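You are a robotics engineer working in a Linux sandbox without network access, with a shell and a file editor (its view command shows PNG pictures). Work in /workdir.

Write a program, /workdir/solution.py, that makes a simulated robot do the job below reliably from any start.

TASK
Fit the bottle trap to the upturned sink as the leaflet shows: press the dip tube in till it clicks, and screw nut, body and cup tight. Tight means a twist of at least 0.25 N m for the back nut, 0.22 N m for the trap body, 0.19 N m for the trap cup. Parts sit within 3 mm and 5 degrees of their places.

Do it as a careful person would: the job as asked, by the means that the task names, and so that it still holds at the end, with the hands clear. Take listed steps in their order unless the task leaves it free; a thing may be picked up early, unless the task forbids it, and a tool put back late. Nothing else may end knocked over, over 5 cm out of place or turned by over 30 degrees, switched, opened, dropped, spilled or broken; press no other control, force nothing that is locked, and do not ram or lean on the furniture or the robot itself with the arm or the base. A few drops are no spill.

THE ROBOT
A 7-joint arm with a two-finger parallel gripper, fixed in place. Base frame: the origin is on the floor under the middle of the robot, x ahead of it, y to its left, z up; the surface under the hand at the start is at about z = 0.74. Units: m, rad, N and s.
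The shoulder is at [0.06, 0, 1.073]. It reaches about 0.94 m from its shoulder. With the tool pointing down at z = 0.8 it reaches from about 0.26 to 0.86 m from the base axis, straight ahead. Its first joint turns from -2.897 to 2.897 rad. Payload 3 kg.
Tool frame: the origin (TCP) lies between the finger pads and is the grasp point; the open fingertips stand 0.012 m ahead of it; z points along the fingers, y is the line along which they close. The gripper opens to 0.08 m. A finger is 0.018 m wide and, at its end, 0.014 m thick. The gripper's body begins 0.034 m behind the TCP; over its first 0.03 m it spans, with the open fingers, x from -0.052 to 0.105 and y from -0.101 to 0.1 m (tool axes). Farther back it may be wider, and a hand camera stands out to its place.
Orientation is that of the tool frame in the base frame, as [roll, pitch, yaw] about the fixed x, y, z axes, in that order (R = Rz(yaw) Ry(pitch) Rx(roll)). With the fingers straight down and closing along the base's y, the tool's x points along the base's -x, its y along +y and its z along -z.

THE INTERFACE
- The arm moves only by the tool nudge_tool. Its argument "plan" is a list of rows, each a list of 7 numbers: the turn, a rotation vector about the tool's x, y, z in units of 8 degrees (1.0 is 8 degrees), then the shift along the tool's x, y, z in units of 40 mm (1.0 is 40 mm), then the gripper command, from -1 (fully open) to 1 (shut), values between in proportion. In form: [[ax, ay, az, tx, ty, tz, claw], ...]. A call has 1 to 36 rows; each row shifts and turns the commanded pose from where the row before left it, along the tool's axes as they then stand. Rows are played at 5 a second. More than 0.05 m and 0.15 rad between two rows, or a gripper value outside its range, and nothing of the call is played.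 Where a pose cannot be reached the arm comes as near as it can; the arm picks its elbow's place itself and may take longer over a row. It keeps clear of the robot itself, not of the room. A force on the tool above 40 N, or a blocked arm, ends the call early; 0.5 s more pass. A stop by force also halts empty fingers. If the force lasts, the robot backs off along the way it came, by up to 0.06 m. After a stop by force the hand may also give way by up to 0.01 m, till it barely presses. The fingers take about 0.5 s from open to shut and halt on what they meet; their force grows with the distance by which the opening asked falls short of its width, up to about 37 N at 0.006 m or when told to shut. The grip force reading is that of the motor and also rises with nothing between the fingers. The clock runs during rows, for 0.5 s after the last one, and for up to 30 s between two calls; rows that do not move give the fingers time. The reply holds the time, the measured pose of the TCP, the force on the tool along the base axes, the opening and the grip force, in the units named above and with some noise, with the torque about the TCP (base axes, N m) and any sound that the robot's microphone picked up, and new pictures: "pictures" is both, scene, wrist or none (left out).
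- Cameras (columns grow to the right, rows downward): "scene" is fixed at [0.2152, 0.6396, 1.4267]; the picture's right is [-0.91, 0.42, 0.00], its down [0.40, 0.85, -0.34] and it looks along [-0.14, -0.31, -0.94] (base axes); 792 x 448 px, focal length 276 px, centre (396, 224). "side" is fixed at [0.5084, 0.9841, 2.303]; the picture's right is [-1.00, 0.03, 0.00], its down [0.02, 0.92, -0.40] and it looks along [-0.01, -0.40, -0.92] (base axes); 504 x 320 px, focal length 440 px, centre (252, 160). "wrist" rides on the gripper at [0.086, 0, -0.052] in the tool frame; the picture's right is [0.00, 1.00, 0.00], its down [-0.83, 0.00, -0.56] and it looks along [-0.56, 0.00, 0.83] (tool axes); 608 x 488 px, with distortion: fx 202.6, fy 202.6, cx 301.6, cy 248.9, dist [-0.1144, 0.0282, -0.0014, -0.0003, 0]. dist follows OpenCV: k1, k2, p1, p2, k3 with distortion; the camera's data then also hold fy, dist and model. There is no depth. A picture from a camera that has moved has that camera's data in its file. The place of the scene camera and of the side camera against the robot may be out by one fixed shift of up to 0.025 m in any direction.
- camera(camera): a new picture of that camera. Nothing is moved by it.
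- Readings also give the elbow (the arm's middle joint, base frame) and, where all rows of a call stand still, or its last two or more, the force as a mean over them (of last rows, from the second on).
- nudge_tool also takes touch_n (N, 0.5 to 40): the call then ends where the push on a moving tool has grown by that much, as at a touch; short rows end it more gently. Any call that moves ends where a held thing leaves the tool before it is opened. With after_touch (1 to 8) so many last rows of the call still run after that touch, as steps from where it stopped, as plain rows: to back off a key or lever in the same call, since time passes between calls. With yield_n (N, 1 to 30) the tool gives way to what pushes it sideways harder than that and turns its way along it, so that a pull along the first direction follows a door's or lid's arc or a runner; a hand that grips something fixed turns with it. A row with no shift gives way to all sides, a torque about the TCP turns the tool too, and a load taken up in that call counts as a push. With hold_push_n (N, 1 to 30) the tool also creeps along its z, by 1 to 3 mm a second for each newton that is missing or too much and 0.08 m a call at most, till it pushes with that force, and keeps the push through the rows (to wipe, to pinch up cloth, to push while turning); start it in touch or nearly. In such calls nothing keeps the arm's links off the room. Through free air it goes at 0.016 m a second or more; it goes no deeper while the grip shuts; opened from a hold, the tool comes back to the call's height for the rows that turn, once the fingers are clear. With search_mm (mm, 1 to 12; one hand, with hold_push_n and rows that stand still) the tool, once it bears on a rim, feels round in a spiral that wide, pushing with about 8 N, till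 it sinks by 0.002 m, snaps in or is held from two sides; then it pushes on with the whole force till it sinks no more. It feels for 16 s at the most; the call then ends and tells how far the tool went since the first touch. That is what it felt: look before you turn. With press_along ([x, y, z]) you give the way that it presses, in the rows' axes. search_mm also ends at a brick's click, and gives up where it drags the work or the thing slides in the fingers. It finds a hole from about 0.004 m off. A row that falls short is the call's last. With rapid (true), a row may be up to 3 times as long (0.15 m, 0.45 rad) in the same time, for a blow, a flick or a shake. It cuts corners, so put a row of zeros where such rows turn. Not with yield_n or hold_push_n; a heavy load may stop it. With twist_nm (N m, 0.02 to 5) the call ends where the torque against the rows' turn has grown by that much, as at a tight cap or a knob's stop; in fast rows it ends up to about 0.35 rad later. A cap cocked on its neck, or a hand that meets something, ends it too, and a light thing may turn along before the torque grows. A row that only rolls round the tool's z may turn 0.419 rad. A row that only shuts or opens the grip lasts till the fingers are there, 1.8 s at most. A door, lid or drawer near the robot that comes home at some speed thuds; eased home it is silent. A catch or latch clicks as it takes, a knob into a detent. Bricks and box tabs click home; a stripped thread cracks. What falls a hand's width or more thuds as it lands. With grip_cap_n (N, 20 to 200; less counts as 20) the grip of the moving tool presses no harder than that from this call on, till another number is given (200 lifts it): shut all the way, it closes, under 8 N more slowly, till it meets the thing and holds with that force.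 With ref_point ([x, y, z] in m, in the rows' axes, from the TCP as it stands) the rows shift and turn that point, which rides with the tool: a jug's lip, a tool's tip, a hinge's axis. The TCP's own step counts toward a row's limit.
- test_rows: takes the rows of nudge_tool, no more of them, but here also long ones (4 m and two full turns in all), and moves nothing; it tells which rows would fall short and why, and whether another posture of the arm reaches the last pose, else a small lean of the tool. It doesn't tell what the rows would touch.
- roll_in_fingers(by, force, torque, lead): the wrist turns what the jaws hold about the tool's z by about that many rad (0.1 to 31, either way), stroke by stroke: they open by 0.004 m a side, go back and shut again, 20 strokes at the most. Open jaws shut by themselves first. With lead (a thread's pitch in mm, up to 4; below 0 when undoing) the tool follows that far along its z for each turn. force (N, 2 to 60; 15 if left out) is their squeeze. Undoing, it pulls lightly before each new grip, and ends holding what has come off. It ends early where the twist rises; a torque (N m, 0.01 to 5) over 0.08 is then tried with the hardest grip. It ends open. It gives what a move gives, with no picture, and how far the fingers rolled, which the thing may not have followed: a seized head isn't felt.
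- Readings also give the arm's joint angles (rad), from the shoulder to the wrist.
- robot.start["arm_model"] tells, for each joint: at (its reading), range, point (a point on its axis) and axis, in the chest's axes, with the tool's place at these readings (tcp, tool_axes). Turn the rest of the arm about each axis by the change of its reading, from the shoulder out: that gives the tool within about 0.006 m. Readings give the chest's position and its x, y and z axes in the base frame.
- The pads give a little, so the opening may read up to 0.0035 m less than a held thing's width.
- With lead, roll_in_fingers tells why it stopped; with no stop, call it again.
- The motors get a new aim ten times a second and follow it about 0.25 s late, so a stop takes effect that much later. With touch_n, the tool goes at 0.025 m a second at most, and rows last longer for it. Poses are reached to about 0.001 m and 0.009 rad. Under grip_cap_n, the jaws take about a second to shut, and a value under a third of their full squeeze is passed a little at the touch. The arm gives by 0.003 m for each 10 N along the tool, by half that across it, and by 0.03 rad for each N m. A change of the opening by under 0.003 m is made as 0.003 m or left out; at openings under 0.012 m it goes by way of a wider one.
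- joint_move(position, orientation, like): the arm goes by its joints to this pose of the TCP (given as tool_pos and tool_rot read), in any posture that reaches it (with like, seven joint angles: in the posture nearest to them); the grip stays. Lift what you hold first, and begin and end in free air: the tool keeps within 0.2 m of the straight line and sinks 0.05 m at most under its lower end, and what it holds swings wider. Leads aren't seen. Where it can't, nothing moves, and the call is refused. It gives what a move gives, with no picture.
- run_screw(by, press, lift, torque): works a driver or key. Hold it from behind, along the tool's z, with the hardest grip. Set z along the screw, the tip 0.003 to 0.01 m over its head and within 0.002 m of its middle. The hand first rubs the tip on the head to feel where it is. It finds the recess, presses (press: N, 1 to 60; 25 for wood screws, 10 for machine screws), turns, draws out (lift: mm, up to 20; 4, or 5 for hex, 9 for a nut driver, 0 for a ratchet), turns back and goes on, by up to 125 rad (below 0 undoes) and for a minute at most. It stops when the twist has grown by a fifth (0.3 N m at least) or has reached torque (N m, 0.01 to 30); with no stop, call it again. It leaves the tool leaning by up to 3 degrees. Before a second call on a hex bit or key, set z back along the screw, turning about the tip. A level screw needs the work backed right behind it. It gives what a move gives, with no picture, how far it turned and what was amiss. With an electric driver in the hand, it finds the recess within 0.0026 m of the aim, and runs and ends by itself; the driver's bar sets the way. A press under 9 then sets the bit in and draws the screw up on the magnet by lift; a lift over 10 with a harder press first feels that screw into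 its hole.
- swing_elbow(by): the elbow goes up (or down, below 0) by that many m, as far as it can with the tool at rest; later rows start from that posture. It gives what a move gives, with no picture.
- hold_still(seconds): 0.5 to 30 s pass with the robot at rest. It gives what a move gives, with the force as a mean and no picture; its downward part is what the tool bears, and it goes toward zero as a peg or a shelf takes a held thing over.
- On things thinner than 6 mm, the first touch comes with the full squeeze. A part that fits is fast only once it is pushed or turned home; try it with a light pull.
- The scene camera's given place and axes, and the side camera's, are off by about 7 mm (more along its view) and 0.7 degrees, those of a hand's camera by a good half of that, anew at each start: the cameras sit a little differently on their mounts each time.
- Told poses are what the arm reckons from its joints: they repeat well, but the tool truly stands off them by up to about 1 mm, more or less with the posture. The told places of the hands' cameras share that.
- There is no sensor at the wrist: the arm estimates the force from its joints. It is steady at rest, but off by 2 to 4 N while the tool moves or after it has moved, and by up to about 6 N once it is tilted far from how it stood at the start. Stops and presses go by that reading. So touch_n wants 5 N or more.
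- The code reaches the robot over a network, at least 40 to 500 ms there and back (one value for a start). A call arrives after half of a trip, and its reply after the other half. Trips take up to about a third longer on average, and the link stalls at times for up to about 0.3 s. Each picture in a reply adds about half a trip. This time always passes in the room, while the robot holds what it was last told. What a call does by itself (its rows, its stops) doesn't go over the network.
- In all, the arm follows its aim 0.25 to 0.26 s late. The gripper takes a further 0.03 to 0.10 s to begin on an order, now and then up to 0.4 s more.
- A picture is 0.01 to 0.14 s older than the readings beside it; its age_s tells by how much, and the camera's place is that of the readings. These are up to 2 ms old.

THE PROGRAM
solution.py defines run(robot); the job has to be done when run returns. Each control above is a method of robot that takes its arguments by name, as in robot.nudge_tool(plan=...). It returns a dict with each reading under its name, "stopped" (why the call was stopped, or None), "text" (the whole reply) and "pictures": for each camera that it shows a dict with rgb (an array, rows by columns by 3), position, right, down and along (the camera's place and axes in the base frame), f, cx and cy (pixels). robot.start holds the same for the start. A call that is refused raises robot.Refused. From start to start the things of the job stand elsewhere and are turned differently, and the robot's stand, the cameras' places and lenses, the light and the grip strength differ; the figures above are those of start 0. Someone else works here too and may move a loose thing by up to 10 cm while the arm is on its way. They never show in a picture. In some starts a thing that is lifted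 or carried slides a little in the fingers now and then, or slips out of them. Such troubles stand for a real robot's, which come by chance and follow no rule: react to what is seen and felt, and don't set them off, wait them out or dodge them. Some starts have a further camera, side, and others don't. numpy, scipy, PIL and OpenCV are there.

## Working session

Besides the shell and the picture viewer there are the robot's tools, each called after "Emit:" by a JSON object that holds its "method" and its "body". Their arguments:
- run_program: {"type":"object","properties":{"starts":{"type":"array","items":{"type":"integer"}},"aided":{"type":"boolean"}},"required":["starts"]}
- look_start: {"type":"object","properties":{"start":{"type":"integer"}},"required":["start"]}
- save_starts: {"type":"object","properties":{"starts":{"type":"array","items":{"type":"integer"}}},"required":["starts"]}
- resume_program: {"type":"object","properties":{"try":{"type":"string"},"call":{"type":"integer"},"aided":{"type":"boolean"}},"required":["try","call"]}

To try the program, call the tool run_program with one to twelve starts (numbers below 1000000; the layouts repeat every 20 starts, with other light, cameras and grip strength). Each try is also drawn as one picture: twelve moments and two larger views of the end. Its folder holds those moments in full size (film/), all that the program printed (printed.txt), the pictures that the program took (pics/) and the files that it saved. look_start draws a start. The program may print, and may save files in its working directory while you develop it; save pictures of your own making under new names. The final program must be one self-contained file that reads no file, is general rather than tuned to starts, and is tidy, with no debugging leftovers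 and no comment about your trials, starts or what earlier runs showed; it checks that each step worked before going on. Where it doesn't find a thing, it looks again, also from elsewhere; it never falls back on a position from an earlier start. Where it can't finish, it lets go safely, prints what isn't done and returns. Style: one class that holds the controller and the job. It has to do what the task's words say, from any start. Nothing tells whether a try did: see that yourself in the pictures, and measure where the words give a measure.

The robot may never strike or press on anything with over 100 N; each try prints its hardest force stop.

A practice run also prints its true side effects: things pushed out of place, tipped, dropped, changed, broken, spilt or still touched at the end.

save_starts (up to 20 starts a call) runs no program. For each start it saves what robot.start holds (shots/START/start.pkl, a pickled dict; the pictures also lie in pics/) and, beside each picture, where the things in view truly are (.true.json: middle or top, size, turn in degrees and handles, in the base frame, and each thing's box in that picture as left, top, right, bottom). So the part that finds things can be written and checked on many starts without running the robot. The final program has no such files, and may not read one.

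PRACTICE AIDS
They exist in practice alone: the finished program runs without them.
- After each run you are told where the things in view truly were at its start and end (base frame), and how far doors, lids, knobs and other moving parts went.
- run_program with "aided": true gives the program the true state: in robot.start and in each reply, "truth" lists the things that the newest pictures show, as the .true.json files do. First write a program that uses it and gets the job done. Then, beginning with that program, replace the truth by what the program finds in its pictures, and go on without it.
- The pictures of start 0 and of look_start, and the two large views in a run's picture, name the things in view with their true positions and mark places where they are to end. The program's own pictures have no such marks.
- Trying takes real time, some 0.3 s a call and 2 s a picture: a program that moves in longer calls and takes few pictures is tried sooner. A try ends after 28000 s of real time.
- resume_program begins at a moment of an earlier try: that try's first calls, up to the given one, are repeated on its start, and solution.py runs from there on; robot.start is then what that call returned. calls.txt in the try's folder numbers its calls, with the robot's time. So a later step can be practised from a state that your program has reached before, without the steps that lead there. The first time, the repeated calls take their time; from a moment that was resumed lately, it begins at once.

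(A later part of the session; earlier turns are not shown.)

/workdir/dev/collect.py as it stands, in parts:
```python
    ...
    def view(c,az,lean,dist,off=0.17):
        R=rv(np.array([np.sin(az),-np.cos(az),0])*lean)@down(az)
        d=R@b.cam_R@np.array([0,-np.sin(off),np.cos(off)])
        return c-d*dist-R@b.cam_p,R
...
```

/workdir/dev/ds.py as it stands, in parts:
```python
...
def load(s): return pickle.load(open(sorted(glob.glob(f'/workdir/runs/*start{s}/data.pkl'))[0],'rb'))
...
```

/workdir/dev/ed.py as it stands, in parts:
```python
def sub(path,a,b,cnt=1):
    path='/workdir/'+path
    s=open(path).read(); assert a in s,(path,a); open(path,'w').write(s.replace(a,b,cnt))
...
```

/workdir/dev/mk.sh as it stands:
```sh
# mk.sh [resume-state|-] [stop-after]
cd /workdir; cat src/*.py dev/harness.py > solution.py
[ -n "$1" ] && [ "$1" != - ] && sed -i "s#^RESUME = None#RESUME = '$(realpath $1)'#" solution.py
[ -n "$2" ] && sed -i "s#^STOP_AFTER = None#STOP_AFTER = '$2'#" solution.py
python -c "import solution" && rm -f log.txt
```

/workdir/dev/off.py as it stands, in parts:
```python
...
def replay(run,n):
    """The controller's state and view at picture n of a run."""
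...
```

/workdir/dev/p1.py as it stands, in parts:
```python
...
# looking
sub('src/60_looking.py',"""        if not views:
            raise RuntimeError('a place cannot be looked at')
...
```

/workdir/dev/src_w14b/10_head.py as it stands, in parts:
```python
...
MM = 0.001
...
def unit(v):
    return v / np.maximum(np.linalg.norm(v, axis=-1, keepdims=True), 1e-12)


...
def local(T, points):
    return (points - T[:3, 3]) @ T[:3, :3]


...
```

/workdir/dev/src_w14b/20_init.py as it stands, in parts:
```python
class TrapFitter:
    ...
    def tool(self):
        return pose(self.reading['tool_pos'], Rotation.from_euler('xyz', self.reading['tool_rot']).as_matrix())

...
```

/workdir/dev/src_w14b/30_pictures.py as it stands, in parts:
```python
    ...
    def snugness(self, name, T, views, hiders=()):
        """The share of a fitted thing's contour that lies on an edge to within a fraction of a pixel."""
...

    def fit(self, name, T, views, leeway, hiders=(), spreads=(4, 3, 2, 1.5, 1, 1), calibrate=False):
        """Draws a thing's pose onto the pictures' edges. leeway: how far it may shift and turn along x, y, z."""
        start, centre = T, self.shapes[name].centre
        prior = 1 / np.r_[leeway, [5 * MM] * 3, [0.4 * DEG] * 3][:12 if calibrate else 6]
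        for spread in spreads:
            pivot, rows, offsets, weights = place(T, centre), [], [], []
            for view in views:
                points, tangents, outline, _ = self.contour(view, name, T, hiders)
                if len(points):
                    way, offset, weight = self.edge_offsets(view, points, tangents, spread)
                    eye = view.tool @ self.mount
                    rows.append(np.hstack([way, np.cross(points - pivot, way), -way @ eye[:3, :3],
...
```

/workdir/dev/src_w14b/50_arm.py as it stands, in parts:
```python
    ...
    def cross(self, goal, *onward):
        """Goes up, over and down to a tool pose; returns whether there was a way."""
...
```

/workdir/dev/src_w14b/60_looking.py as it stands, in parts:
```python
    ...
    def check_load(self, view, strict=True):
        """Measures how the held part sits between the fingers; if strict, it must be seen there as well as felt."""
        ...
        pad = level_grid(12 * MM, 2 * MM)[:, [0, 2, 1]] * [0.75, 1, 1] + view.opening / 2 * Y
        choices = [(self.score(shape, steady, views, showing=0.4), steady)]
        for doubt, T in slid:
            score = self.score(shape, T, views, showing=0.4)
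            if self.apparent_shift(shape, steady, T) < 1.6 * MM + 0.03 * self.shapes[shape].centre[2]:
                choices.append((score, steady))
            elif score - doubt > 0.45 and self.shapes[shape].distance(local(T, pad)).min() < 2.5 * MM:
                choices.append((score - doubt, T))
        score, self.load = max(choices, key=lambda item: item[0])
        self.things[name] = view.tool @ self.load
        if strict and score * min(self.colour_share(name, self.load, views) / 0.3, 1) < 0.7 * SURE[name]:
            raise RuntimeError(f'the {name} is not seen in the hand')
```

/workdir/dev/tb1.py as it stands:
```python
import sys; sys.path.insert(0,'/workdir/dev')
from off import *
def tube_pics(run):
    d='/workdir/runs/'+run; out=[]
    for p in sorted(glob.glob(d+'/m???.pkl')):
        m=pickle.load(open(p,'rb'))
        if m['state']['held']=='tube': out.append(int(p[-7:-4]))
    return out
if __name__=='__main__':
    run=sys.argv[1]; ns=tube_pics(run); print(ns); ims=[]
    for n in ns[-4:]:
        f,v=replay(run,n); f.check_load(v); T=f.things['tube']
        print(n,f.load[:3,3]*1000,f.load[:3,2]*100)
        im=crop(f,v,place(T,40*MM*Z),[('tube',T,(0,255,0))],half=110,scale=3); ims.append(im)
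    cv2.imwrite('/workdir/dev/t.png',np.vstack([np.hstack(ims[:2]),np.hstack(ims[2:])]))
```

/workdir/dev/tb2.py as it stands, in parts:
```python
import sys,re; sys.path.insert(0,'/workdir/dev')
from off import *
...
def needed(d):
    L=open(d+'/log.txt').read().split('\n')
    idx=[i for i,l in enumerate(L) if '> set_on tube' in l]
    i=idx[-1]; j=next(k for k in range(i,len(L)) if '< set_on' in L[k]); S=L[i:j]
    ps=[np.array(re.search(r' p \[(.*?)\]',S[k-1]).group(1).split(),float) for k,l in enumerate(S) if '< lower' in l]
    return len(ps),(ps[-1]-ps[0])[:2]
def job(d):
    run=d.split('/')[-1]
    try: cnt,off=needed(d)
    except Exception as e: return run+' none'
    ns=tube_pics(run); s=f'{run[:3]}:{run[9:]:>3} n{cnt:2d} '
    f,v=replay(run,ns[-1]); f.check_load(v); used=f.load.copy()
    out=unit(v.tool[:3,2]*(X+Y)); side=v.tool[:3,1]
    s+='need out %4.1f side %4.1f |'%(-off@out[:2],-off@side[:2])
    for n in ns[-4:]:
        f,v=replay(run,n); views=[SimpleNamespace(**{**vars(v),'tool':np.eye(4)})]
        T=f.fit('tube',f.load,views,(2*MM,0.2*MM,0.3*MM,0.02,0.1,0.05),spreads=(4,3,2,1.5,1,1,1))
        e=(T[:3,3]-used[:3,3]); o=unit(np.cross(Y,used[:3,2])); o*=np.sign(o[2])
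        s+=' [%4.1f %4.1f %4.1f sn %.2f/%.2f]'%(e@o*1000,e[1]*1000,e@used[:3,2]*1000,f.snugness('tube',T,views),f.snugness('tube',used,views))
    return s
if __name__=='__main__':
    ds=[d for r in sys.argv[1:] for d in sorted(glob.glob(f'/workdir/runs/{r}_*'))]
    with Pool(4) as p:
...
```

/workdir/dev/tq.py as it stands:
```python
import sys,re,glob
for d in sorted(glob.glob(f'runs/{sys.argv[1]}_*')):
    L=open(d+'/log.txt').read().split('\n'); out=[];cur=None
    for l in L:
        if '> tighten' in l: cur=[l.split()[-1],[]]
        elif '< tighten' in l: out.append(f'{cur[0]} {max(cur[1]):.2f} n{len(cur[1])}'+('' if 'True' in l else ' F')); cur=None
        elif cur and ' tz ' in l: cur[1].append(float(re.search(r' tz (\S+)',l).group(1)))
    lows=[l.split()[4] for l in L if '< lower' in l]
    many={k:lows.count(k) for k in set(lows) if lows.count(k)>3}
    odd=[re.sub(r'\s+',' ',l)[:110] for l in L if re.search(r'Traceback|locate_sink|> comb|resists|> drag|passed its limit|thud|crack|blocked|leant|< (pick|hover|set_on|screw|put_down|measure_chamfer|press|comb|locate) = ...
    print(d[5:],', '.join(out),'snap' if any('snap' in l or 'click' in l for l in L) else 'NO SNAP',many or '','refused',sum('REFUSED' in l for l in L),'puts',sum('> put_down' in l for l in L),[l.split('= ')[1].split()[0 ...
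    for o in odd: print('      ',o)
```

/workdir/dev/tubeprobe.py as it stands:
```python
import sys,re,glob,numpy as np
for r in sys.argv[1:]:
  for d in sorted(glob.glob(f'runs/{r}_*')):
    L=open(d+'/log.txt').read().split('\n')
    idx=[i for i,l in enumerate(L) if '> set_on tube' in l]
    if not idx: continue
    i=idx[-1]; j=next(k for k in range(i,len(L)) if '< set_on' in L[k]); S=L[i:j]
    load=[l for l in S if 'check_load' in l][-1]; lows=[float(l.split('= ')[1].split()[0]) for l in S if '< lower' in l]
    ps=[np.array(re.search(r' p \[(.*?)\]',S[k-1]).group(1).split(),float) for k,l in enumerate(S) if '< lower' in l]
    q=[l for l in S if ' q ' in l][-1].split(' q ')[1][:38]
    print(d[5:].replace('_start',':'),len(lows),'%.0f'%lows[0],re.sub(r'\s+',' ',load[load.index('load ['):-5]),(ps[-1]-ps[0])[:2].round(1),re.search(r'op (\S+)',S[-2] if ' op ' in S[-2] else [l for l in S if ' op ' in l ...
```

```bash
cd /workdir; cp -r src dev/src_w15a; cat > dev/e1.py <<'E'
import sys; sys.path.insert(0,'/workdir/dev')
from ed import *
sub('src/30_pictures.py','''    def fit(self, name, T, views, leeway, hiders=(), spreads=(4, 3, 2, 1.5, 1, 1), calibrate=False):
        """Draws a thing's pose onto the pictures' edges. leeway: how far it may shift and turn along x, y, z."""
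        start, centre = T, self.shapes[name].centre
''','''    def fit(self, name, T, views, leeway, hiders=(), spreads=(4, 3, 2, 1.5, 1, 1), calibrate=False, hinge=None):
        """Draws a thing's pose onto the pictures' edges.

        leeway: how far its middle (or the hinge, if one is given) may shift and turn along x, y, z.
        """
        start, centre = T, self.shapes[name].centre if hinge is None else local(T, hinge)
''')
sub('src/60_looking.py','''        score, self.load = max(choices, key=lambda item: item[0])
        self.things[name] = view.tool @ self.load
''','''        score, self.load = max(choices, key=lambda item: item[0])
        if name == 'tube':
            swung = self.fit(name, self.load, views, (1.5 * MM, 0.7 * MM, 0.7 * MM, 0.03, 0.05, 0.03),
                             spreads=(6, 4, 3, 2, 1.5, 1, 1), hinge=np.zeros(3))
            self.load = max(self.load, swung, key=lambda T: self.snugness(name, T, views))
            score = max(score, self.score(name, self.load, views, showing=0.4))
        self.things[name] = view.tool @ self.load
''')
E
python dev/e1.py; cat > dev/tb5.py <<'E'
import sys,re; sys.path.insert(0,'/workdir/dev')
from off import *
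from tb1 import tube_pics
from tb2 import needed
from multiprocessing import Pool
def job(d):
    run=d.split('/')[-1]
    try: cnt,off=needed(d)
    except Exception as e: return run+' none'
    ns=tube_pics(run); s=f'{run[:3]}:{run[9:]:>3} n{cnt:2d} '
    k=len(ns)-1
    while k and ns[k-1]==ns[k]-1: k-=1
    ns=ns[k:]
    used=pickle.load(open(f'{d}/m{ns[-1]:03d}.pkl','rb'))['state']['load']
    f,v=replay(run,ns[-1]); out=unit(v.tool[:3,2]*(X+Y)); side=v.tool[:3,1]
    s+='need out %4.1f side %4.1f |'%(-off@out[:2],-off@side[:2]); L=None
    o=unit(np.cross(Y,used[:3,2])); o*=np.sign(o[2])
    for n in ns:
        f,v=replay(run,n)
        if L is not None: f.load=L
        try: f.check_load(v)
        except RuntimeError as e: s+=' RAISED'
        L=f.load.copy(); e=L[:3,3]-used[:3,3]; views=[SimpleNamespace(**{**vars(v),'tool':np.eye(4)})]
        s+=' [%4.1f %4.1f %4.1f %.2f]'%(e@o*1000,e[1]*1000,e@used[:3,2]*1000,f.snugness('tube',L,views))
    return s
if __name__=='__main__':
    ds=[d for r in sys.argv[1:] for d in sorted(glob.glob(f'/workdir/runs/{r}_*'))]
    with Pool(2) as p:
        for s in p.imap(job,ds): print(s)
E
OMP_NUM_THREADS=1 python dev/tb5.py 055 056 063 065 2>&1 | grep -v 'jpeg only'
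```

```text
055: 62 n 1 need out  0.0 side  0.0 | [ 0.9 -0.1 -0.4 0.58] [ 1.2 -0.1 -0.6 0.73] [ 1.6  0.0 -0.7 0.75] [ 1.5  0.1 -0.7 0.74]
055: 63 n16 need out  1.5 side  0.3 | [ 0.1  0.5 -1.8 0.34] [ 3.0  0.7 -1.2 0.45] [ 4.5  0.8 -1.6 0.63] [ 4.8  0.8 -1.8 0.63]
055: 64 n 1 need out  0.0 side  0.0 | [ 1.6 -0.2 -0.7 0.64] [ 2.2  0.0 -0.8 0.55] [ 1.4  0.0 -0.6 0.73] [ 1.3  0.0 -0.7 0.74]
055: 65 n 1 need out  0.0 side  0.0 | [ 0.6 -0.0 -0.4 0.35] [ 0.5 -0.1 -0.2 0.67] [ 0.7 -0.0 -0.2 0.77] [ 0.8 -0.0 -0.2 0.77]
055: 66 n 1 need out  0.0 side  0.0 | [ 1.5 -0.2 -0.8 0.48] [ 1.2 -0.0 -0.6 0.52] [ 1.4  0.1 -0.5 0.73] [ 1.2  0.1 -0.6 0.69]
055: 67 n 1 need out  0.0 side  0.0 | [ 2.7 -0.4 -0.7 0.59] [ 1.1 -0.3 -0.4 0.49] [ 1.0 -0.1 -0.3 0.76] [ 1.0 -0.1 -0.3 0.72]
055: 68 n 1 need out  0.0 side  0.0 | [ 2.2  0.1 -1.0 0.58] [ 1.7  0.0 -0.9 0.57] [ 1.7 -0.3 -0.8 0.75] [ 1.6 -0.4 -0.9 0.73]
055: 69 n 4 need out -1.7 side -0.2 | [-5.9 -0.0  1.3 0.30] [-6.6 -0.3  1.5 0.40] [-1.7 -0.1  0.9 0.59] [-1.3 -0.1  0.6 0.64] [-1.1 -0.1  0.4 0.65]
055: 70 n28 need out  3.0 side -2.2 | [ 1.1 -1.1 -2.2 0.55] [ 3.5 -0.9 -1.2 0.52] [ 5.0 -0.8 -1.6 0.77] [ 5.3 -0.7 -1.7 0.74]
055: 71 n 1 need out  0.0 side  0.0 | [ 1.0  0.0 -0.4 0.57] [ 0.8 -0.2 -0.3 0.66] [ 0.9 -0.0 -0.4 0.81] [ 0.9 -0.0 -0.5 0.80]
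055: 72 n 1 need out  0.0 side  0.0 | [ 1.8 -0.0 -0.8 0.56] [ 2.1  0.3 -0.9 0.52] [ 1.7  0.1 -0.7 0.74] [ 1.4  0.0 -0.7 0.73]
055: 73 n 1 need out  0.0 side  0.0 | [ 1.2  0.0 -0.5 0.28] [ 1.9  0.2 -0.6 0.43] [ 1.1  0.2 -0.4 0.65] [ 1.0  0.2 -0.4 0.63]
056: 74 n 1 need out  0.0 side  0.0 | [ 1.3 -0.1 -0.6 0.52] [ 1.4  0.1 -0.6 0.56] [ 1.3  0.0 -0.5 0.75] [ 1.1 -0.0 -0.5 0.72]
056: 75 n 1 need out  0.0 side  0.0 | [ 0.4 -0.0 -0.4 0.50] [-0.8  0.1 -0.1 0.62] [ 0.8  0.0 -0.4 0.71] [ 0.9  0.0 -0.5 0.68]
056: 76 n 1 need out  0.0 side  0.0 | [ 1.3 -0.4 -0.4 0.58] [ 1.3  0.1 -0.4 0.65] [ 0.8  0.0 -0.3 0.78] [ 0.5  0.0 -0.2 0.74]
056: 77 n 1 need out  0.0 side  0.0 | [-0.7 -0.1 -0.1 0.46] [-0.7 -0.1 -0.0 0.57] [ 0.7  0.1 -0.2 0.75] [ 0.7  0.1 -0.1 0.70]
056: 78 n16 need out  2.0 side -0.8 | [ 0.3  0.5 -0.2 0.33] [-0.7  0.7 -0.0 0.48] [ 3.6  0.4 -1.1 0.72] [ 3.7  0.5 -1.2 0.72]
056: 79 n 1 need out  0.0 side  0.0 | [ 0.7 -0.0 -0.4 0.36] [ 0.3  0.0 -0.3 0.52] [ 1.2 -0.3 -0.5 0.71] [ 1.2 -0.4 -0.5 0.67]
056: 80 n 1 need out  0.0 side  0.0 | [-1.3  0.0  0.4 0.47] [ 0.1  0.1 -0.1 0.56] [ 0.3  0.0 -0.1 0.65] [ 0.2 -0.0 -0.2 0.66]
056: 81 n 1 need out  0.0 side  0.0 | [ 1.3 -0.2 -0.3 0.41] [ 0.2  0.1 -0.2 0.66] [ 0.5  0.0 -0.2 0.79] [ 0.5  0.0 -0.2 0.74]
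056: 82 n 1 need out  0.0 side  0.0 | [ 0.8 -0.0 -0.4 0.52] [ 1.2 -0.0 -0.5 0.60] [ 1.2  0.1 -0.5 0.71] [ 1.0  0.1 -0.6 0.71]
056: 83 n17 need out  1.9 side  0.5 | [ 1.7  0.3  0.2 0.57] [ 0.7  0.5  0.6 0.55] [ 4.9  0.8 -2.0 0.72] [ 5.0  0.8 -2.2 0.71]
056: 84 n 1 need out  0.0 side  0.0 | [ 1.7 -0.2 -0.7 0.56] [ 1.5 -0.1 -0.7 0.45] [ 1.3  0.1 -0.6 0.72] [ 1.2  0.1 -0.6 0.71]
056: 85 n 1 need out  0.0 side  0.0 | [-0.2  0.1 -0.1 0.32] [ 0.5 -0.0 -0.1 0.58] [ 0.5  0.0 -0.1 0.70] [ 0.4  0.0 -0.0 0.69]
063_start100 none
063:101 n 2 need out  1.7 side  1.0 | [ 2.1  0.3 -0.9 0.44] [ 0.6  0.6 -0.6 0.65] [ 0.1  0.0 -0.2 0.63] [ 1.9  0.4 -0.4 0.71]
063:102 n 1 need out  0.0 side  0.0 | [-6.2 -0.3  0.8 0.53] [-6.1 -0.3  0.7 0.65] [-0.8 -0.1  0.5 0.67] [-0.4 -0.0  0.2 0.70] [-0.2  0.0  0.1 0.73]
063:103 n 1 need out  0.0 side  0.0 | [ 0.8 -0.3 -0.5 0.48] [ 0.2  0.1 -0.2 0.54] [ 1.1  0.2 -0.5 0.77] [ 1.0  0.2 -0.6 0.74]
063:104 n 1 need out  0.0 side  0.0 | [-0.2 -0.2  0.1 0.59] [-0.3  0.1  0.1 0.54] [-0.3 -0.0  0.1 0.72] [-0.4 -0.0  0.1 0.76]
063:105 n 1 need out  0.0 side  0.0 | [ 0.7  0.2 -0.3 0.39] [-0.3  0.0 -0.0 0.67] [ 0.5 -0.0 -0.2 0.75] [ 0.5 -0.1 -0.3 0.74]
063:106 n 1 need out  0.0 side  0.0 | [ 1.1 -0.1 -0.6 0.33] [ 0.3  0.0 -0.2 0.49] [ 0.7  0.1 -0.3 0.72] [ 0.6  0.1 -0.5 0.67]
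063:107 n 1 need out  0.0 side  0.0 | [ 1.2 -0.1 -0.4 0.60] [ 0.9  0.2 -0.3 0.73] [ 0.3 -0.0 -0.1 0.75] [ 0.3 -0.0 -0.2 0.74]
063:108 n 1 need out  0.0 side  0.0 | [ 2.2  0.1 -0.7 0.31] [ 0.3  0.1 -0.3 0.49] [ 1.0 -0.2 -0.4 0.66] [ 1.2 -0.2 -0.5 0.61]
063:109 n 1 need out  0.0 side  0.0 | [ 2.3 -0.4 -0.9 0.59] [ 2.3 -0.4 -0.9 0.55] [ 1.5  0.1 -0.7 0.78] [ 1.5 -0.0 -0.7 0.78]
063: 98 n 2 need out  1.1 side  0.3 | [ 0.5  0.5 -1.4 0.57] [-0.6  0.5 -1.1 0.60] [ 2.7  0.5 -1.0 0.69] [ 3.0  0.4 -1.2 0.71]
063: 99 n16 need out  2.3 side -0.2 | [-3.1  0.1  0.6 0.53] [-3.2  0.5  0.5 0.59] [ 3.6  0.5 -1.1 0.64] [ 4.2  0.5 -1.4 0.71]
065:110 n 1 need out  0.0 side  0.0 | [ 1.4  0.2 -0.5 0.60] [ 0.0  0.2 -0.1 0.68] [ 0.8 -0.1 -0.3 0.72] [ 0.8 -0.1 -0.3 0.66]
065:111 n 5 need out -0.7 side -1.4 | [ 1.4  0.0 -0.7 0.45] [ 0.9 -0.2 -0.6 0.59] [ 1.3 -0.3 -0.6 0.77] [ 1.6 -0.3 -0.9 0.74]
065:112 n 1 need out  0.0 side  0.0 | [ 0.9 -0.2 -0.3 0.49] [-1.4 -0.1  0.1 0.52] [ 0.4  0.1 -0.1 0.71] [ 0.5  0.0 -0.2 0.67]
065:113 n27 need out  1.8 side -0.6 | [ 0.5  1.2 -1.4 0.26] [ 1.4  1.1 -1.6 0.44] [ 5.2  1.0 -1.5 0.63] [ 5.4  1.0 -1.5 0.60]
065:114 n 1 need out  0.0 side  0.0 | [ 1.1 -0.2 -0.5 0.50] [ 1.4  0.1 -0.5 0.52] [ 1.0 -0.0 -0.4 0.77] [ 0.8 -0.0 -0.5 0.74]
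065:115 n26 need out  2.9 side -0.9 | [ 0.6  1.4 -1.4 0.44] [ 3.5  1.0 -0.9 0.43] [ 5.3  1.1 -1.2 0.75] [ 5.3  1.1 -1.2 0.69]
065:116 n 1 need out  0.0 side  0.0 | [ 1.8 -0.1 -0.7 0.53] [ 1.5  0.1 -0.7 0.64] [ 0.9  0.0 -0.4 0.70] [ 0.7  0.0 -0.5 0.70]
065:117 n 1 need out  0.0 side  0.0 | [-1.3  0.2  0.1 0.45] [-0.4 -0.1 -0.1 0.52] [ 0.5 -0.1 -0.2 0.74] [ 0.6 -0.1 -0.2 0.66]
065:118 n28 need out  4.1 side -1.3 | [ 0.2 -0.8 -1.9 0.46] [-0.4 -0.9 -1.8 0.45] [ 5.0  1.1 -1.3 0.64] [ 5.2  1.0 -1.5 0.63]
065:119 n 1 need out  0.0 side  0.0 | [ 0.7 -0.1 -0.4 0.58] [ 0.9 -0.1 -0.5 0.61] [ 1.1  0.0 -0.5 0.78] [ 1.0  0.0 -0.5 0.76]
065:120 n 1 need out  0.0 side  0.0 | [-0.3 -0.2  0.0 0.41] [ 1.3 -0.0 -0.7 0.38] [ 1.2 -0.1 -0.6 0.63] [ 1.0 -0.1 -0.7 0.61]
065:121 n 2 need out  2.0 side -0.0 | [ 2.2 -0.3 -1.1 0.51] [ 1.5  0.1 -0.8 0.66] [ 2.6 -0.2 -0.9 0.72] [ 2.4 -0.2 -0.9 0.73]
```

```bash
cd /workdir; awk 'length>120' src/*.py; sh dev/mk.sh
```

```text
(no output)
```

Emit:
{"method": "run_program", "body": {"starts": [122,123,124,125,126,127,128,129,130,131,132,133]}}

```text
start 122: the program ran to its end; ended at 982 s after 447 calls; force stops 0; side effects: none; picture: runs/066_start122/film.png
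truly, at the start (base frame, m): upturned steel sink middle [0.371, 0.442, 0.807], turned -45.0 degrees; rubber seal middle [0.149, 0.628, 0.762], turned -51.0 degrees; plastic washer middle [0.08, 0.713, 0.762], turned -51.0 degrees; stepped gasket middle [0.205, 0.706, 0.757], turned 142.0 degrees; back nut middle [0.245, 0.611, 0.759], turned 132.0 degrees; trap body middle [0.517, 0.331, 0.772], turned -142.0 degrees; dip tube middle [0.542, 0.235, 0.764], turned -159.0 degrees; trap cup middle [0.728, 0.204, 0.778], turned -89.0 degrees; parts board middle [0.598, 0.216, 0.761], turned -45.0 degrees
truly, at the end (base frame, m): upturned steel sink middle [0.371, 0.443, 0.807], turned -42.0 degrees; rubber seal middle [0.371, 0.443, 0.83], turned -127.0 degrees; back nut middle [0.371, 0.443, 0.844], turned -85.0 degrees; trap body middle [0.374, 0.429, 0.909], turned -80.0 degrees; trap cup middle [0.371, 0.443, 0.969], turned 149.0 degrees; leaflet middle [0.544, 0.693, 0.873], turned -59.0 degrees
seal: fitted
washer: fitted
nut: fitted
gasket: fitted
body: fitted
tube: fitted
cup: fitted
calls 447 pics 86 clock 982.3 real 1206

start 123: the program ran to its end; ended at 880 s after 419 calls; force stops 0; side effects: none; picture: runs/066_start123/film.png
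truly, at the start (base frame, m): upturned steel sink middle [0.513, 0.371, 0.807], turned -41.0 degrees; rubber seal middle [0.326, 0.552, 0.762], turned -51.0 degrees; plastic washer middle [0.257, 0.638, 0.762], turned -51.0 degrees; stepped gasket middle [0.189, 0.577, 0.757], turned -38.0 degrees; back nut middle [0.312, 0.438, 0.757], turned 35.0 degrees; trap body middle [0.936, 0.147, 0.77], turned -64.0 degrees; dip tube middle [0.647, 0.189, 0.765], turned -42.0 degrees; trap cup middle [0.821, 0.216, 0.778], turned -11.0 degrees; parts board middle [0.733, 0.164, 0.761], turned -45.0 degrees
truly, at the end (base frame, m): upturned steel sink middle [0.514, 0.372, 0.807], turned -40.0 degrees; rubber seal middle [0.514, 0.371, 0.83], turned -131.0 degrees; plastic washer middle [0.514, 0.371, 0.835], turned -31.0 degrees; stepped gasket middle [0.515, 0.372, 0.873], turned -6.0 degrees; back nut middle [0.514, 0.372, 0.844], turned -101.0 degrees; trap body middle [0.512, 0.358, 0.909], turned -100.0 degrees; dip tube middle [0.514, 0.372, 0.936], turned -52.0 degrees; trap cup middle [0.514, 0.372, 0.969], turned -151.0 degrees
seal: fitted
washer: fitted
nut: fitted
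gasket: fitted
body: fitted
tube: fitted
cup: fitted
calls 419 pics 78 clock 880.3 real 1164

start 124: the program ran to its end; ended at 1009 s after 483 calls; force stops 0; side effects: none; picture: runs/066_start124/film.png
truly, at the start (base frame, m): upturned steel sink middle [0.347, 0.353, 0.807], turned 55.0 degrees; rubber seal middle [0.149, 0.583, 0.762], turned -55.0 degrees; plastic washer middle [0.086, 0.674, 0.762], turned -55.0 degrees; stepped gasket middle [0.122, 0.733, 0.757], turned 123.0 degrees; back nut middle [0.236, 0.702, 0.756], turned -76.0 degrees; trap body middle [0.501, 0.156, 0.777], turned -10.0 degrees; dip tube middle [0.613, 0.233, 0.765], turned -11.0 degrees; trap cup middle [0.692, 0.185, 0.778], turned -53.0 degrees; parts board middle [0.577, 0.137, 0.761], turned -39.0 degrees; leaflet middle [0.627, 0.523, 0.873], turned -45.0 degrees
truly, at the end (base frame, m): upturned steel sink middle [0.347, 0.354, 0.807], turned 57.0 degrees; rubber seal middle [0.347, 0.353, 0.83], turned -116.0 degrees; plastic washer middle [0.347, 0.354, 0.835], turned -34.0 degrees; stepped gasket middle [0.347, 0.355, 0.872], turned 165.0 degrees; back nut middle [0.347, 0.354, 0.844], turned -80.0 degrees; trap body middle [0.35, 0.34, 0.909], turned -80.0 degrees; dip tube middle [0.347, 0.354, 0.936], turned -11.0 degrees; trap cup middle [0.347, 0.354, 0.969], turned 178.0 degrees
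seal: fitted
washer: fitted
nut: fitted
gasket: fitted
body: fitted
tube: stopped in row 1: the held thing left the tool; the commanded pose is now the measured one
tube: stopped in row 6: the held thing left the tool; the commanded pose is now the measured one
tube: fitted
cup: fitted
calls 483 pics 96 clock 1008.7 real 1188

start 125: the program ran to its end; ended at 1204 s after 591 calls; force stops 0; side effects: tr nut was dropped, not set down; picture: runs/066_start125/film.png
truly, at the start (base frame, m): upturned steel sink middle [0.455, 0.368, 0.807], turned 126.0 degrees; rubber seal middle [0.288, 0.592, 0.762], turned -44.0 degrees; plastic washer middle [0.209, 0.669, 0.762], turned -44.0 degrees; stepped gasket middle [0.162, 0.593, 0.757], turned -137.0 degrees; back nut middle [0.228, 0.788, 0.759], turned -104.0 degrees; trap body middle [0.644, 0.18, 0.777], turned 86.0 degrees; dip tube middle [0.696, 0.302, 0.765], turned -40.0 degrees; trap cup middle [0.77, 0.211, 0.778], turned -175.0 degrees; parts board middle [0.688, 0.154, 0.761], turned -48.0 degrees
truly, at the end (base frame, m): upturned steel sink middle [0.456, 0.368, 0.807], turned 128.0 degrees; rubber seal middle [0.457, 0.368, 0.83], turned -118.0 degrees; back nut middle [0.456, 0.368, 0.844], turned -105.0 degrees; trap body middle [0.453, 0.355, 0.909], turned -102.0 degrees; trap cup middle [0.456, 0.368, 0.969], turned 45.0 degrees
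seal: fitted
washer: fitted
nut: the held thing left the tool; the commanded pose is now the measured one
nut: the held thing left the tool; the commanded pose is now the measured one
nut: the fingers missed the nut
nut: the held thing left the tool; the commanded pose is now the measured one
nut: fitted
gasket: fitted
body: fitted
tube: fitted
cup: fitted
calls 591 pics 134 clock 1203.5 real 1389

start 126: the program ran to its end; ended at 1031 s after 495 calls; force stops 0; side effects: none; picture: runs/066_start126/film.png
truly, at the start (base frame, m): upturned steel sink middle [0.495, 0.426, 0.807], turned 37.0 degrees; rubber seal middle [0.325, 0.63, 0.762], turned -48.0 degrees; plastic washer middle [0.251, 0.712, 0.762], turned -48.0 degrees; stepped gasket middle [0.168, 0.699, 0.757], turned 120.0 degrees; back nut middle [0.221, 0.783, 0.759], turned 131.0 degrees; trap body middle [0.648, 0.167, 0.777], turned -5.0 degrees; dip tube middle [0.885, 0.264, 0.765], turned 37.0 degrees; trap cup middle [0.774, 0.134, 0.778], turned 129.0 degrees
truly, at the end (base frame, m): upturned steel sink middle [0.496, 0.427, 0.807], turned 37.0 degrees; rubber seal middle [0.495, 0.427, 0.83], turned -130.0 degrees; back nut middle [0.496, 0.427, 0.844], turned -162.0 degrees; trap body middle [0.493, 0.413, 0.909], turned -100.0 degrees; trap cup middle [0.496, 0.427, 0.969], turned 7.0 degrees
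seal: fitted
washer: fitted
nut: fitted
gasket: fitted
body: the held thing left the tool; the commanded pose is now the measured one
body: fitted
tube: fitted
cup: fitted
calls 495 pics 93 clock 1031.3 real 1362

start 127: the program ran to its end; ended at 1027 s after 474 calls; force stops 0; side effects: none; picture: runs/066_start127/film.png
truly, at the start (base frame, m): upturned steel sink middle [0.298, 0.383, 0.807], turned -46.0 degrees; rubber seal middle [0.165, 0.65, 0.762], turned -49.0 degrees; plastic washer middle [0.093, 0.734, 0.762], turned -49.0 degrees; stepped gasket middle [0.154, 0.834, 0.757], turned -139.0 degrees; back nut middle [0.26, 0.758, 0.755], turned 59.0 degrees; trap body middle [0.537, 0.299, 0.777], turned -77.0 degrees; dip tube middle [0.774, 0.214, 0.764], turned -161.0 degrees; trap cup middle [0.687, 0.189, 0.778], turned -137.0 degrees; parts board middle [0.118, 0.682, 0.75], turned -49.0 degrees
truly, at the end (base frame, m): upturned steel sink middle [0.299, 0.384, 0.807], turned -46.0 degrees; rubber seal middle [0.298, 0.383, 0.83], turned -129.0 degrees; back nut middle [0.299, 0.384, 0.844], turned -3.0 degrees; trap body middle [0.301, 0.37, 0.909], turned -81.0 degrees; trap cup middle [0.299, 0.384, 0.969], turned 103.0 degrees
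seal: fitted
washer: fitted
nut: fitted
gasket: fitted
body: fitted
tube: the tube is not where it was
tube: fitted
cup: fitted
calls 474 pics 88 clock 1026.7 real 1293

start 128: the program ran to its end; ended at 1037 s after 463 calls; force stops 0; side effects: none; picture: runs/066_start128/film.png
truly, at the start (base frame, m): upturned steel sink middle [0.473, 0.375, 0.807], turned -44.0 degrees; rubber seal middle [0.3, 0.54, 0.762], turned -47.0 degrees; plastic washer middle [0.226, 0.621, 0.762], turned -47.0 degrees; stepped gasket middle [0.183, 0.512, 0.757], turned 4.0 degrees; back nut middle [0.376, 0.654, 0.758], turned 138.0 degrees; trap body middle [0.643, 0.257, 0.771], turned 77.0 degrees; dip tube middle [0.636, 0.115, 0.765], turned 91.0 degrees; trap cup middle [0.75, 0.106, 0.778], turned 148.0 degrees; parts board middle [0.252, 0.57, 0.75], turned -47.0 degrees
truly, at the end (base frame, m): upturned steel sink middle [0.473, 0.375, 0.807], turned -43.0 degrees; rubber seal middle [0.472, 0.376, 0.83], turned -130.0 degrees; plastic washer middle [0.473, 0.376, 0.835], turned -44.0 degrees; back nut middle [0.473, 0.375, 0.844], turned -100.0 degrees; trap body middle [0.46, 0.38, 0.909], turned 162.0 degrees; trap cup middle [0.473, 0.375, 0.969], turned 29.0 degrees; leaflet middle [0.698, 0.546, 0.873], turned -41.0 degrees
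seal: fitted
washer: fitted
nut: fitted
gasket: the gasket is not where it was
gasket: fitted
body: fitted
tube: fitted
cup: fitted
calls 463 pics 92 clock 1037.0 real 1293

start 129: the program ran to its end; ended at 998 s after 462 calls; force stops 0; side effects: none; picture: runs/066_start129/film.png
truly, at the start (base frame, m): upturned steel sink middle [0.394, 0.44, 0.807], turned -47.0 degrees; rubber seal middle [0.201, 0.597, 0.762], turned -51.0 degrees; plastic washer middle [0.132, 0.683, 0.762], turned -51.0 degrees; stepped gasket middle [0.182, 0.734, 0.757], turned 54.0 degrees; back nut middle [0.302, 0.634, 0.759], turned -71.0 degrees; trap body middle [0.513, 0.237, 0.775], turned -9.0 degrees; dip tube middle [0.648, 0.248, 0.765], turned 106.0 degrees; trap cup middle [0.767, 0.205, 0.778], turned -17.0 degrees; parts board middle [0.628, 0.171, 0.761], turned -52.0 degrees; leaflet middle [0.578, 0.657, 0.873], turned -43.0 degrees
truly, at the end (base frame, m): upturned steel sink middle [0.395, 0.442, 0.807], turned -46.0 degrees; rubber seal middle [0.395, 0.443, 0.83], turned -113.0 degrees; plastic washer middle [0.394, 0.442, 0.835], turned -31.0 degrees; stepped gasket middle [0.395, 0.443, 0.873], turned 103.0 degrees; back nut middle [0.395, 0.442, 0.844], turned -85.0 degrees; trap body middle [0.385, 0.432, 0.909], turned -136.0 degrees; dip tube middle [0.395, 0.442, 0.936], turned -54.0 degrees; trap cup middle [0.395, 0.442, 0.969], turned -134.0 degrees; leaflet middle [0.578, 0.657, 0.873], turned -43.0 degrees
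seal: fitted
washer: fitted
nut: fitted
gasket: fitted
body: fitted
tube: fitted
cup: fitted
calls 462 pics 85 clock 997.5 real 1272

start 130: the program ran to its end; ended at 948 s after 438 calls; force stops 0; side effects: none; picture: runs/066_start130/film.png
truly, at the start (base frame, m): upturned steel sink middle [0.46, 0.376, 0.807], turned 136.0 degrees; rubber seal middle [0.255, 0.579, 0.762], turned -41.0 degrees; plastic washer middle [0.172, 0.651, 0.762], turned -41.0 degrees; stepped gasket middle [0.217, 0.759, 0.757], turned -105.0 degrees; back nut middle [0.339, 0.548, 0.756], turned 60.0 degrees; trap body middle [0.499, 0.137, 0.776], turned -155.0 degrees; dip tube middle [0.581, 0.207, 0.764], turned 35.0 degrees; trap cup middle [0.799, 0.16, 0.778], turned -152.0 degrees; parts board middle [0.653, 0.139, 0.761], turned -41.0 degrees
truly, at the end (base frame, m): upturned steel sink middle [0.462, 0.377, 0.807], turned 136.0 degrees; rubber seal middle [0.461, 0.377, 0.83], turned -141.0 degrees; plastic washer middle [0.461, 0.377, 0.835], turned -40.0 degrees; back nut middle [0.462, 0.377, 0.844], turned -105.0 degrees; trap body middle [0.459, 0.364, 0.909], turned -100.0 degrees; trap cup middle [0.462, 0.377, 0.969], turned 91.0 degrees; leaflet middle [0.602, 0.625, 0.873], turned -45.0 degrees
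seal: fitted
washer: fitted
nut: fitted
gasket: fitted
body: fitted
tube: fitted
cup: fitted
calls 438 pics 84 clock 947.4 real 1197

start 131: the program ran to its end; ended at 906 s after 455 calls; force stops 0; side effects: none; picture: runs/066_start131/film.png
truly, at the start (base frame, m): upturned steel sink middle [0.383, 0.415, 0.807], turned -52.0 degrees; rubber seal middle [0.23, 0.605, 0.762], turned -45.0 degrees; plastic washer middle [0.152, 0.682, 0.762], turned -45.0 degrees; stepped gasket middle [0.098, 0.598, 0.757], turned -86.0 degrees; back nut middle [0.12, 0.77, 0.756], turned -79.0 degrees; trap body middle [0.573, 0.228, 0.777], turned 58.0 degrees; dip tube middle [0.761, 0.121, 0.764], turned -170.0 degrees; trap cup middle [0.68, 0.131, 0.778], turned -115.0 degrees; parts board middle [0.18, 0.633, 0.75], turned -45.0 degrees
truly, at the end (base frame, m): upturned steel sink middle [0.383, 0.416, 0.807], turned -51.0 degrees; rubber seal middle [0.383, 0.416, 0.83], turned -128.0 degrees; back nut middle [0.383, 0.416, 0.844], turned 20.0 degrees; trap body middle [0.385, 0.403, 0.909], turned -81.0 degrees; trap cup middle [0.383, 0.416, 0.969], turned 142.0 degrees; leaflet middle [0.648, 0.561, 0.873], turned -48.0 degrees
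seal: fitted
washer: fitted
nut: stopped in row 6: the held thing left the tool; the commanded pose is now the measured one
nut: fitted
gasket: fitted
body: fitted
tube: the held thing left the tool; the commanded pose is now the measured one
tube: fitted
cup: fitted
calls 455 pics 90 clock 905.6 real 1143

start 132: the program ran to its end; ended at 962 s after 460 calls; force stops 0; side effects: none; picture: runs/066_start132/film.png
truly, at the start (base frame, m): upturned steel sink middle [0.491, 0.37, 0.807], turned -50.0 degrees; rubber seal middle [0.326, 0.587, 0.762], turned -47.0 degrees; plastic washer middle [0.251, 0.668, 0.762], turned -47.0 degrees; stepped gasket middle [0.251, 0.565, 0.757], turned -8.0 degrees; back nut middle [0.394, 0.684, 0.759], turned 178.0 degrees; trap body middle [0.666, 0.174, 0.777], turned 34.0 degrees; dip tube middle [0.858, 0.29, 0.752], turned -114.0 degrees; trap cup middle [0.774, 0.094, 0.778], turned -13.0 degrees; parts board middle [0.277, 0.617, 0.75], turned -47.0 degrees
truly, at the end (base frame, m): upturned steel sink middle [0.492, 0.371, 0.807], turned -47.0 degrees; rubber seal middle [0.492, 0.371, 0.83], turned -125.0 degrees; plastic washer middle [0.492, 0.37, 0.835], turned -40.0 degrees; back nut middle [0.492, 0.371, 0.844], turned -47.0 degrees; trap body middle [0.49, 0.358, 0.909], turned -100.0 degrees; trap cup middle [0.492, 0.371, 0.969], turned -134.0 degrees
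seal: fitted
washer: fitted
nut: fitted
gasket: fitted
body: fitted
tube: fitted
cup: fitted
calls 460 pics 89 clock 962.0 real 1188

start 133: the program ran to its end; ended at 899 s after 395 calls; force stops 0; side effects: none; picture: runs/066_start133/film.png
truly, at the start (base frame, m): upturned steel sink middle [0.441, 0.226, 0.807], turned -72.0 degrees; rubber seal middle [0.265, 0.466, 0.762], turned -38.0 degrees; plastic washer middle [0.179, 0.534, 0.762], turned -38.0 degrees; stepped gasket middle [0.155, 0.464, 0.757], turned 29.0 degrees; back nut middle [0.346, 0.503, 0.759], turned 29.0 degrees; trap body middle [0.7, 0.087, 0.777], turned -141.0 degrees; dip tube middle [0.61, 0.051, 0.765], turned -96.0 degrees; trap cup middle [0.855, 0.025, 0.778], turned -68.0 degrees; parts board middle [0.213, 0.488, 0.75], turned -38.0 degrees
truly, at the end (base frame, m): upturned steel sink middle [0.442, 0.226, 0.807], turned -70.0 degrees; rubber seal middle [0.442, 0.227, 0.83], turned -157.0 degrees; plastic washer middle [0.441, 0.226, 0.835], turned -57.0 degrees; back nut middle [0.442, 0.226, 0.844], turned -164.0 degrees; trap body middle [0.44, 0.213, 0.909], turned -99.0 degrees; trap cup middle [0.442, 0.226, 0.969], turned 135.0 degrees
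seal: fitted
washer: fitted
nut: fitted
gasket: fitted
body: fitted
tube: fitted
cup: fitted
calls 395 pics 78 clock 898.4 real 1093
```

```bash
cd /workdir; python dev/tq.py 066; python dev/tubeprobe.py 066; grep -n -E '> install|> pick|< pick|> put_down|< put_down|left the tool|< locate|plan_grasp|plan_rest|thud' runs/066_start125/log.txt | sed -n '/install nut/,/install gasket/p' | cut -c1-260
```

```text
066_start122 nut 0.67 n4, body 0.74 n11, cup 0.74 n6 snap {'209.500': 4} refused 0 puts 2 ['0.974']
066_start123 nut 0.75 n5, body 0.86 n17, cup 0.76 n10 snap  refused 0 puts 1 ['1.228']
066_start124 nut 0.71 n3, body 0.58 n13, cup 0.67 n3 snap {'209.500': 4} refused 1 puts 3 ['0.220', '0.125', '1.366']
       [332 704s] < pick = RAISED RuntimeError('stopped in row 1: the held thing left the tool; the commanded pose is
       [346 730s] < pick = RAISED RuntimeError('stopped in row 6: the held thing left the tool; the commanded pose is
066_start125 nut 0.81 n5, body 0.59 n3, cup 0.97 n6 snap  refused 0 puts 5 ['1.202']
       [97 182s] < hover = RAISED RuntimeError('the held thing left the tool; the commanded pose is now the measured 
       [97 182s] < set_on = RAISED RuntimeError('the held thing left the tool; the commanded pose is now the measured
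       [183 351s] < hover = RAISED RuntimeError('the held thing left the tool; the commanded pose is now the measured
       [183 351s] < set_on = RAISED RuntimeError('the held thing left the tool; the commanded pose is now the measure
       [213 419s] < pick = RAISED RuntimeError('the fingers missed the nut') (12s)
       [230 454s] < put_down = RAISED RuntimeError('the held thing left the tool; the commanded pose is now the measu
066_start126 nut 0.67 n11, body 0.13 n8 F, body 0.94 n15, cup 0.60 n14 snap  refused 1 puts 3 ['0.281', '1.408']
       [235 468s] < put_down = RAISED RuntimeError('the held thing left the tool; the commanded pose is now the measu
066_start127 nut 0.63 n5, body 0.57 n8, cup 0.92 n11 snap  refused 0 puts 2 ['0.100', '1.060']
       [355 768s] < pick = RAISED RuntimeError('the tube is not where it was') (5s)
066_start128 nut 0.58 n4, body 0.85 n12, cup 0.73 n10 snap  refused 0 puts 2 ['0.491', '1.520']
       [171 397s] < pick = RAISED RuntimeError('the gasket is not where it was') (5s)
066_start129 nut 0.72 n4, body 0.87 n18, cup 0.77 n14 snap {'209.500': 5} refused 0 puts 2 ['-0.108', '1.359']
066_start130 nut 0.70 n6, body 0.73 n6, cup 1.07 n18 snap  refused 0 puts 2 ['0.022', '1.316']
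066_start131 nut 0.72 n4, body 0.84 n11, cup 0.85 n7 snap  refused 2 puts 1 ['1.327']
       [94 173s] < pick = RAISED RuntimeError('stopped in row 6: the held thing left the tool; the commanded pose is 
       [336 665s] < measure_chamfer = RAISED RuntimeError('the held thing left the tool; the commanded pose is now th
066_start132 nut 0.71 n3, body 0.53 n13, cup 0.85 n14 snap  refused 0 puts 3 ['0.263', '1.548']
066_start133 nut 0.72 n3, body 0.65 n8, cup 0.85 n8 snap  refused 0 puts 1 ['1.187']
066:122 1 150 load [79. -0. 47.9] axis [-88.5 0.1 -46.6] [0. 0.] 
066:123 1 149 load [78.4 -1. 49.3] axis [-88.9 1.2 -45.8] [0. 0.] 
066:124 1 149 load [78.7 -1. 47.6] axis [-89. 1.2 -45.5] [0. 0.] 
066:125 1 149 load [81.6 0.1 35.4] axis [-94.9 -0. -31.7] [0. 0.] 
066:126 1 149 load [78.6 0.3 46.9] axis [-88.7 -0.1 -46.2] [0. 0.] 
066:127 1 149 load [78.4 -0.5 46.8] axis [-88.8 0.7 -45.9] [0. 0.] 
066:128 1 149 load [77.7 -0.4 47.5] axis [-88.8 1. -45.9] [0. 0.] 
066:129 1 149 load [77.6 0.2 48.1] axis [-89.1 0.8 -45.5] [0. 0.] 
066:130 1 149 load [83.5 -0. 32.5] axis [-95.7 0.2 -28.9] [0. 0.] 
066:131 1 150 load [80.6 0. 47.3] axis [-93.2 0.1 -36.1] [0. 0.] 
066:132 1 149 load [82.9 0.4 32.1] axis [-95.8 -0.5 -28.8] [0. 0.] 
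066:133 1 148 load [75.5 0.1 52.9] axis [-86.7 -0. -49.8] [0. 0.] 
158:[83 151s]  > install nut
168:[87 160s]      < locate = None nut at [227.7 788.1 759. ] tilt 0.0 (7s)
169:[87 160s]      < plan_grasp nut = plan(cost 1.0 slant 10 h 20 op 67 skew 0)  (0s)
170:[87 160s]      > pick nut plan(cost 1.0 slant 10 h 20 op 67 skew 0)
181:[96 180s]      < pick = None  (12s)
185:[97 182s]        . joint 0 {'like': [0.74, 0.08, 0.02, 2.33, -0.18, 0.59, -2.41]} p [453.6 374.6 958.1] e [0. 0. 0.] F [-2.7  1.1  0.6] tz -0.27 op 0.0 q 0.83 0.08 -0.06 2.33 -0.15 0.58 -2.44  stopped: the held thing left the tool; the commanded pose is no
186:[97 182s]      < hover = RAISED RuntimeError('the held thing left the tool; the commanded pose is now the measured one')  (2s)
187:[97 182s]    < set_on = RAISED RuntimeError('the held thing left the tool; the commanded pose is now the measured one')  (2s)
229:[119 229s]      < locate = None nut at [494.4 609.3 747. ] tilt 180.0 (23s)
230:[119 229s]      < plan_grasp nut = None  (0s)
231:[119 229s]      < plan_grasp nut = None  (0s)
232:[119 229s]      < plan_grasp nut = None  (0s)
233:[119 229s]      < plan_grasp nut = plan(cost 2.8 slant 180 h -3 op 70 skew 0)  (8s)
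234:[119 229s]      > pick nut plan(cost 2.8 slant 180 h -3 op 70 skew 0)
245:[128 253s]      < pick = None  (13s)
246:[128 253s]      > put_down
247:[128 253s]        < plan_rest = [[272.7 655.7 769. ],0]  (0s)
259:[138 267s]      < put_down = None  (11s)
268:[142 273s]      < locate = None nut at [272.2 655.6 759. ] tilt 180.0 (7s)
269:[142 273s]      < plan_grasp nut = None  (0s)
270:[142 273s]      < plan_grasp nut = None  (0s)
271:[142 273s]      < plan_grasp nut = plan(cost 8.5 slant 140 h -3 op 70 skew 0)  (0s)
272:[142 273s]      > pick nut plan(cost 8.5 slant 140 h -3 op 70 skew 0)
284:[152 291s]      < pick = None  (11s)
285:[152 291s]      > put_down
286:[152 291s]        < plan_rest = [[299.4 572.9 805.2],0.025]  (0s)
297:[161 307s]      < put_down = None  (14s)
318:[173 331s]      < locate = None nut at [331.7 602.2 763.5] tilt 8.8 (21s)
319:[173 331s]      < plan_grasp nut = plan(cost 0.0 slant 0 h 18 op 67 skew 0)  (0s)
320:[173 331s]      > pick nut plan(cost 0.0 slant 0 h 18 op 67 skew 0)
331:[182 346s]      < pick = None  (11s)
335:[183 351s]        . joint 0 {'like': [0.73, 0.13, 0.02, 2.23, -0.0, 0.79, -2.22]} p [448.4 397.1 945.2] e [0. 0. 0.] F [-3.5  1.2 -2.3] tz -0.03 op 0.0 q 0.73 0.18 0.07 2.19 -0.04 0.77 -1.81  stopped: the held thing left the tool; the commanded pose is now
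336:[183 351s]      < hover = RAISED RuntimeError('the held thing left the tool; the commanded pose is now the measured one')  (5s)
337:[183 351s]    < set_on = RAISED RuntimeError('the held thing left the tool; the commanded pose is now the measured one')  (5s)
379:[205 396s]      < locate = None nut at [493.1 597.8 747. ] tilt 180.0 (22s)
380:[205 396s]      < plan_grasp nut = None  (0s)
381:[205 396s]      < plan_grasp nut = None  (0s)
382:[205 396s]      < plan_grasp nut = None  (0s)
383:[205 396s]      < plan_grasp nut = plan(cost 2.3 slant 180 h -3 op 70 skew 0)  (8s)
384:[205 396s]      > pick nut plan(cost 2.3 slant 180 h -3 op 70 skew 0)
393:[213 419s]      < pick = RAISED RuntimeError('the fingers missed the nut')  (12s)
408:[219 427s]      < locate = None nut at [493.1 597.7 747. ] tilt 180.0 (6s)
409:[219 427s]      < plan_grasp nut = None  (0s)
410:[219 427s]      < plan_grasp nut = None  (0s)
411:[219 427s]      < plan_grasp nut = None  (0s)
412:[219 427s]      < plan_grasp nut = plan(cost 2.4 slant 180 h -3 op 70 skew 0)  (8s)
413:[219 427s]      > pick nut plan(cost 2.4 slant 180 h -3 op 70 skew 0)
424:[228 451s]      < pick = None  (14s)
425:[228 451s]      > put_down
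426:[228 451s]        < plan_rest = [[272.7 655.7 768.9],0]  (0s)
428:[230 454s]        . joint 0 {'like': [1.22, 0.74, 0.04, 1.63, -0.04, 0.77, -0.94]} p [300.8 650.3 827.4] e [0. 0. 0.] F [-3.6 -1.  -1. ] tz -0.21 op 0.0 q 1.16 0.75 0.06 1.61 -0.06 0.78 -0.82  stopped: the held thing left the tool; the commanded pose is no
429:[230 454s]      < put_down = RAISED RuntimeError('the held thing left the tool; the commanded pose is now the measured one')  (2s)
430:[230 454s]    < fetch = RAISED RuntimeError('the held thing left the tool; the commanded pose is now the measured one')  (31s)
456:[244 478s]      < locate = None nut at [349.2 649.2 759. ] tilt 180.0 (26s)
457:[244 478s]      < plan_grasp nut = None  (0s)
458:[244 478s]      < plan_grasp nut = None  (0s)
459:[244 478s]      < plan_grasp nut = plan(cost 6.5 slant 140 h -3 op 70 skew 0)  (0s)
460:[244 478s]      > pick nut plan(cost 6.5 slant 140 h -3 op 70 skew 0)
472:[254 497s]      < pick = None  (12s)
473:[254 497s]      > put_down
474:[254 497s]        < plan_rest = [[300.2 573.4 805.2],0.022]  (0s)
486:[264 510s]      < put_down = None  (11s)
497:[270 523s]      < locate = None nut at [322.  591.4 767. ] tilt 0.0 (12s)
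498:[270 523s]      < plan_grasp nut = plan(cost 0.0 slant 0 h 18 op 67 skew 0)  (0s)
499:[270 523s]      > pick nut plan(cost 0.0 slant 0 h 18 op 67 skew 0)
509:[278 536s]      < pick = None  (10s)
617:[348 688s]  > install gasket
```

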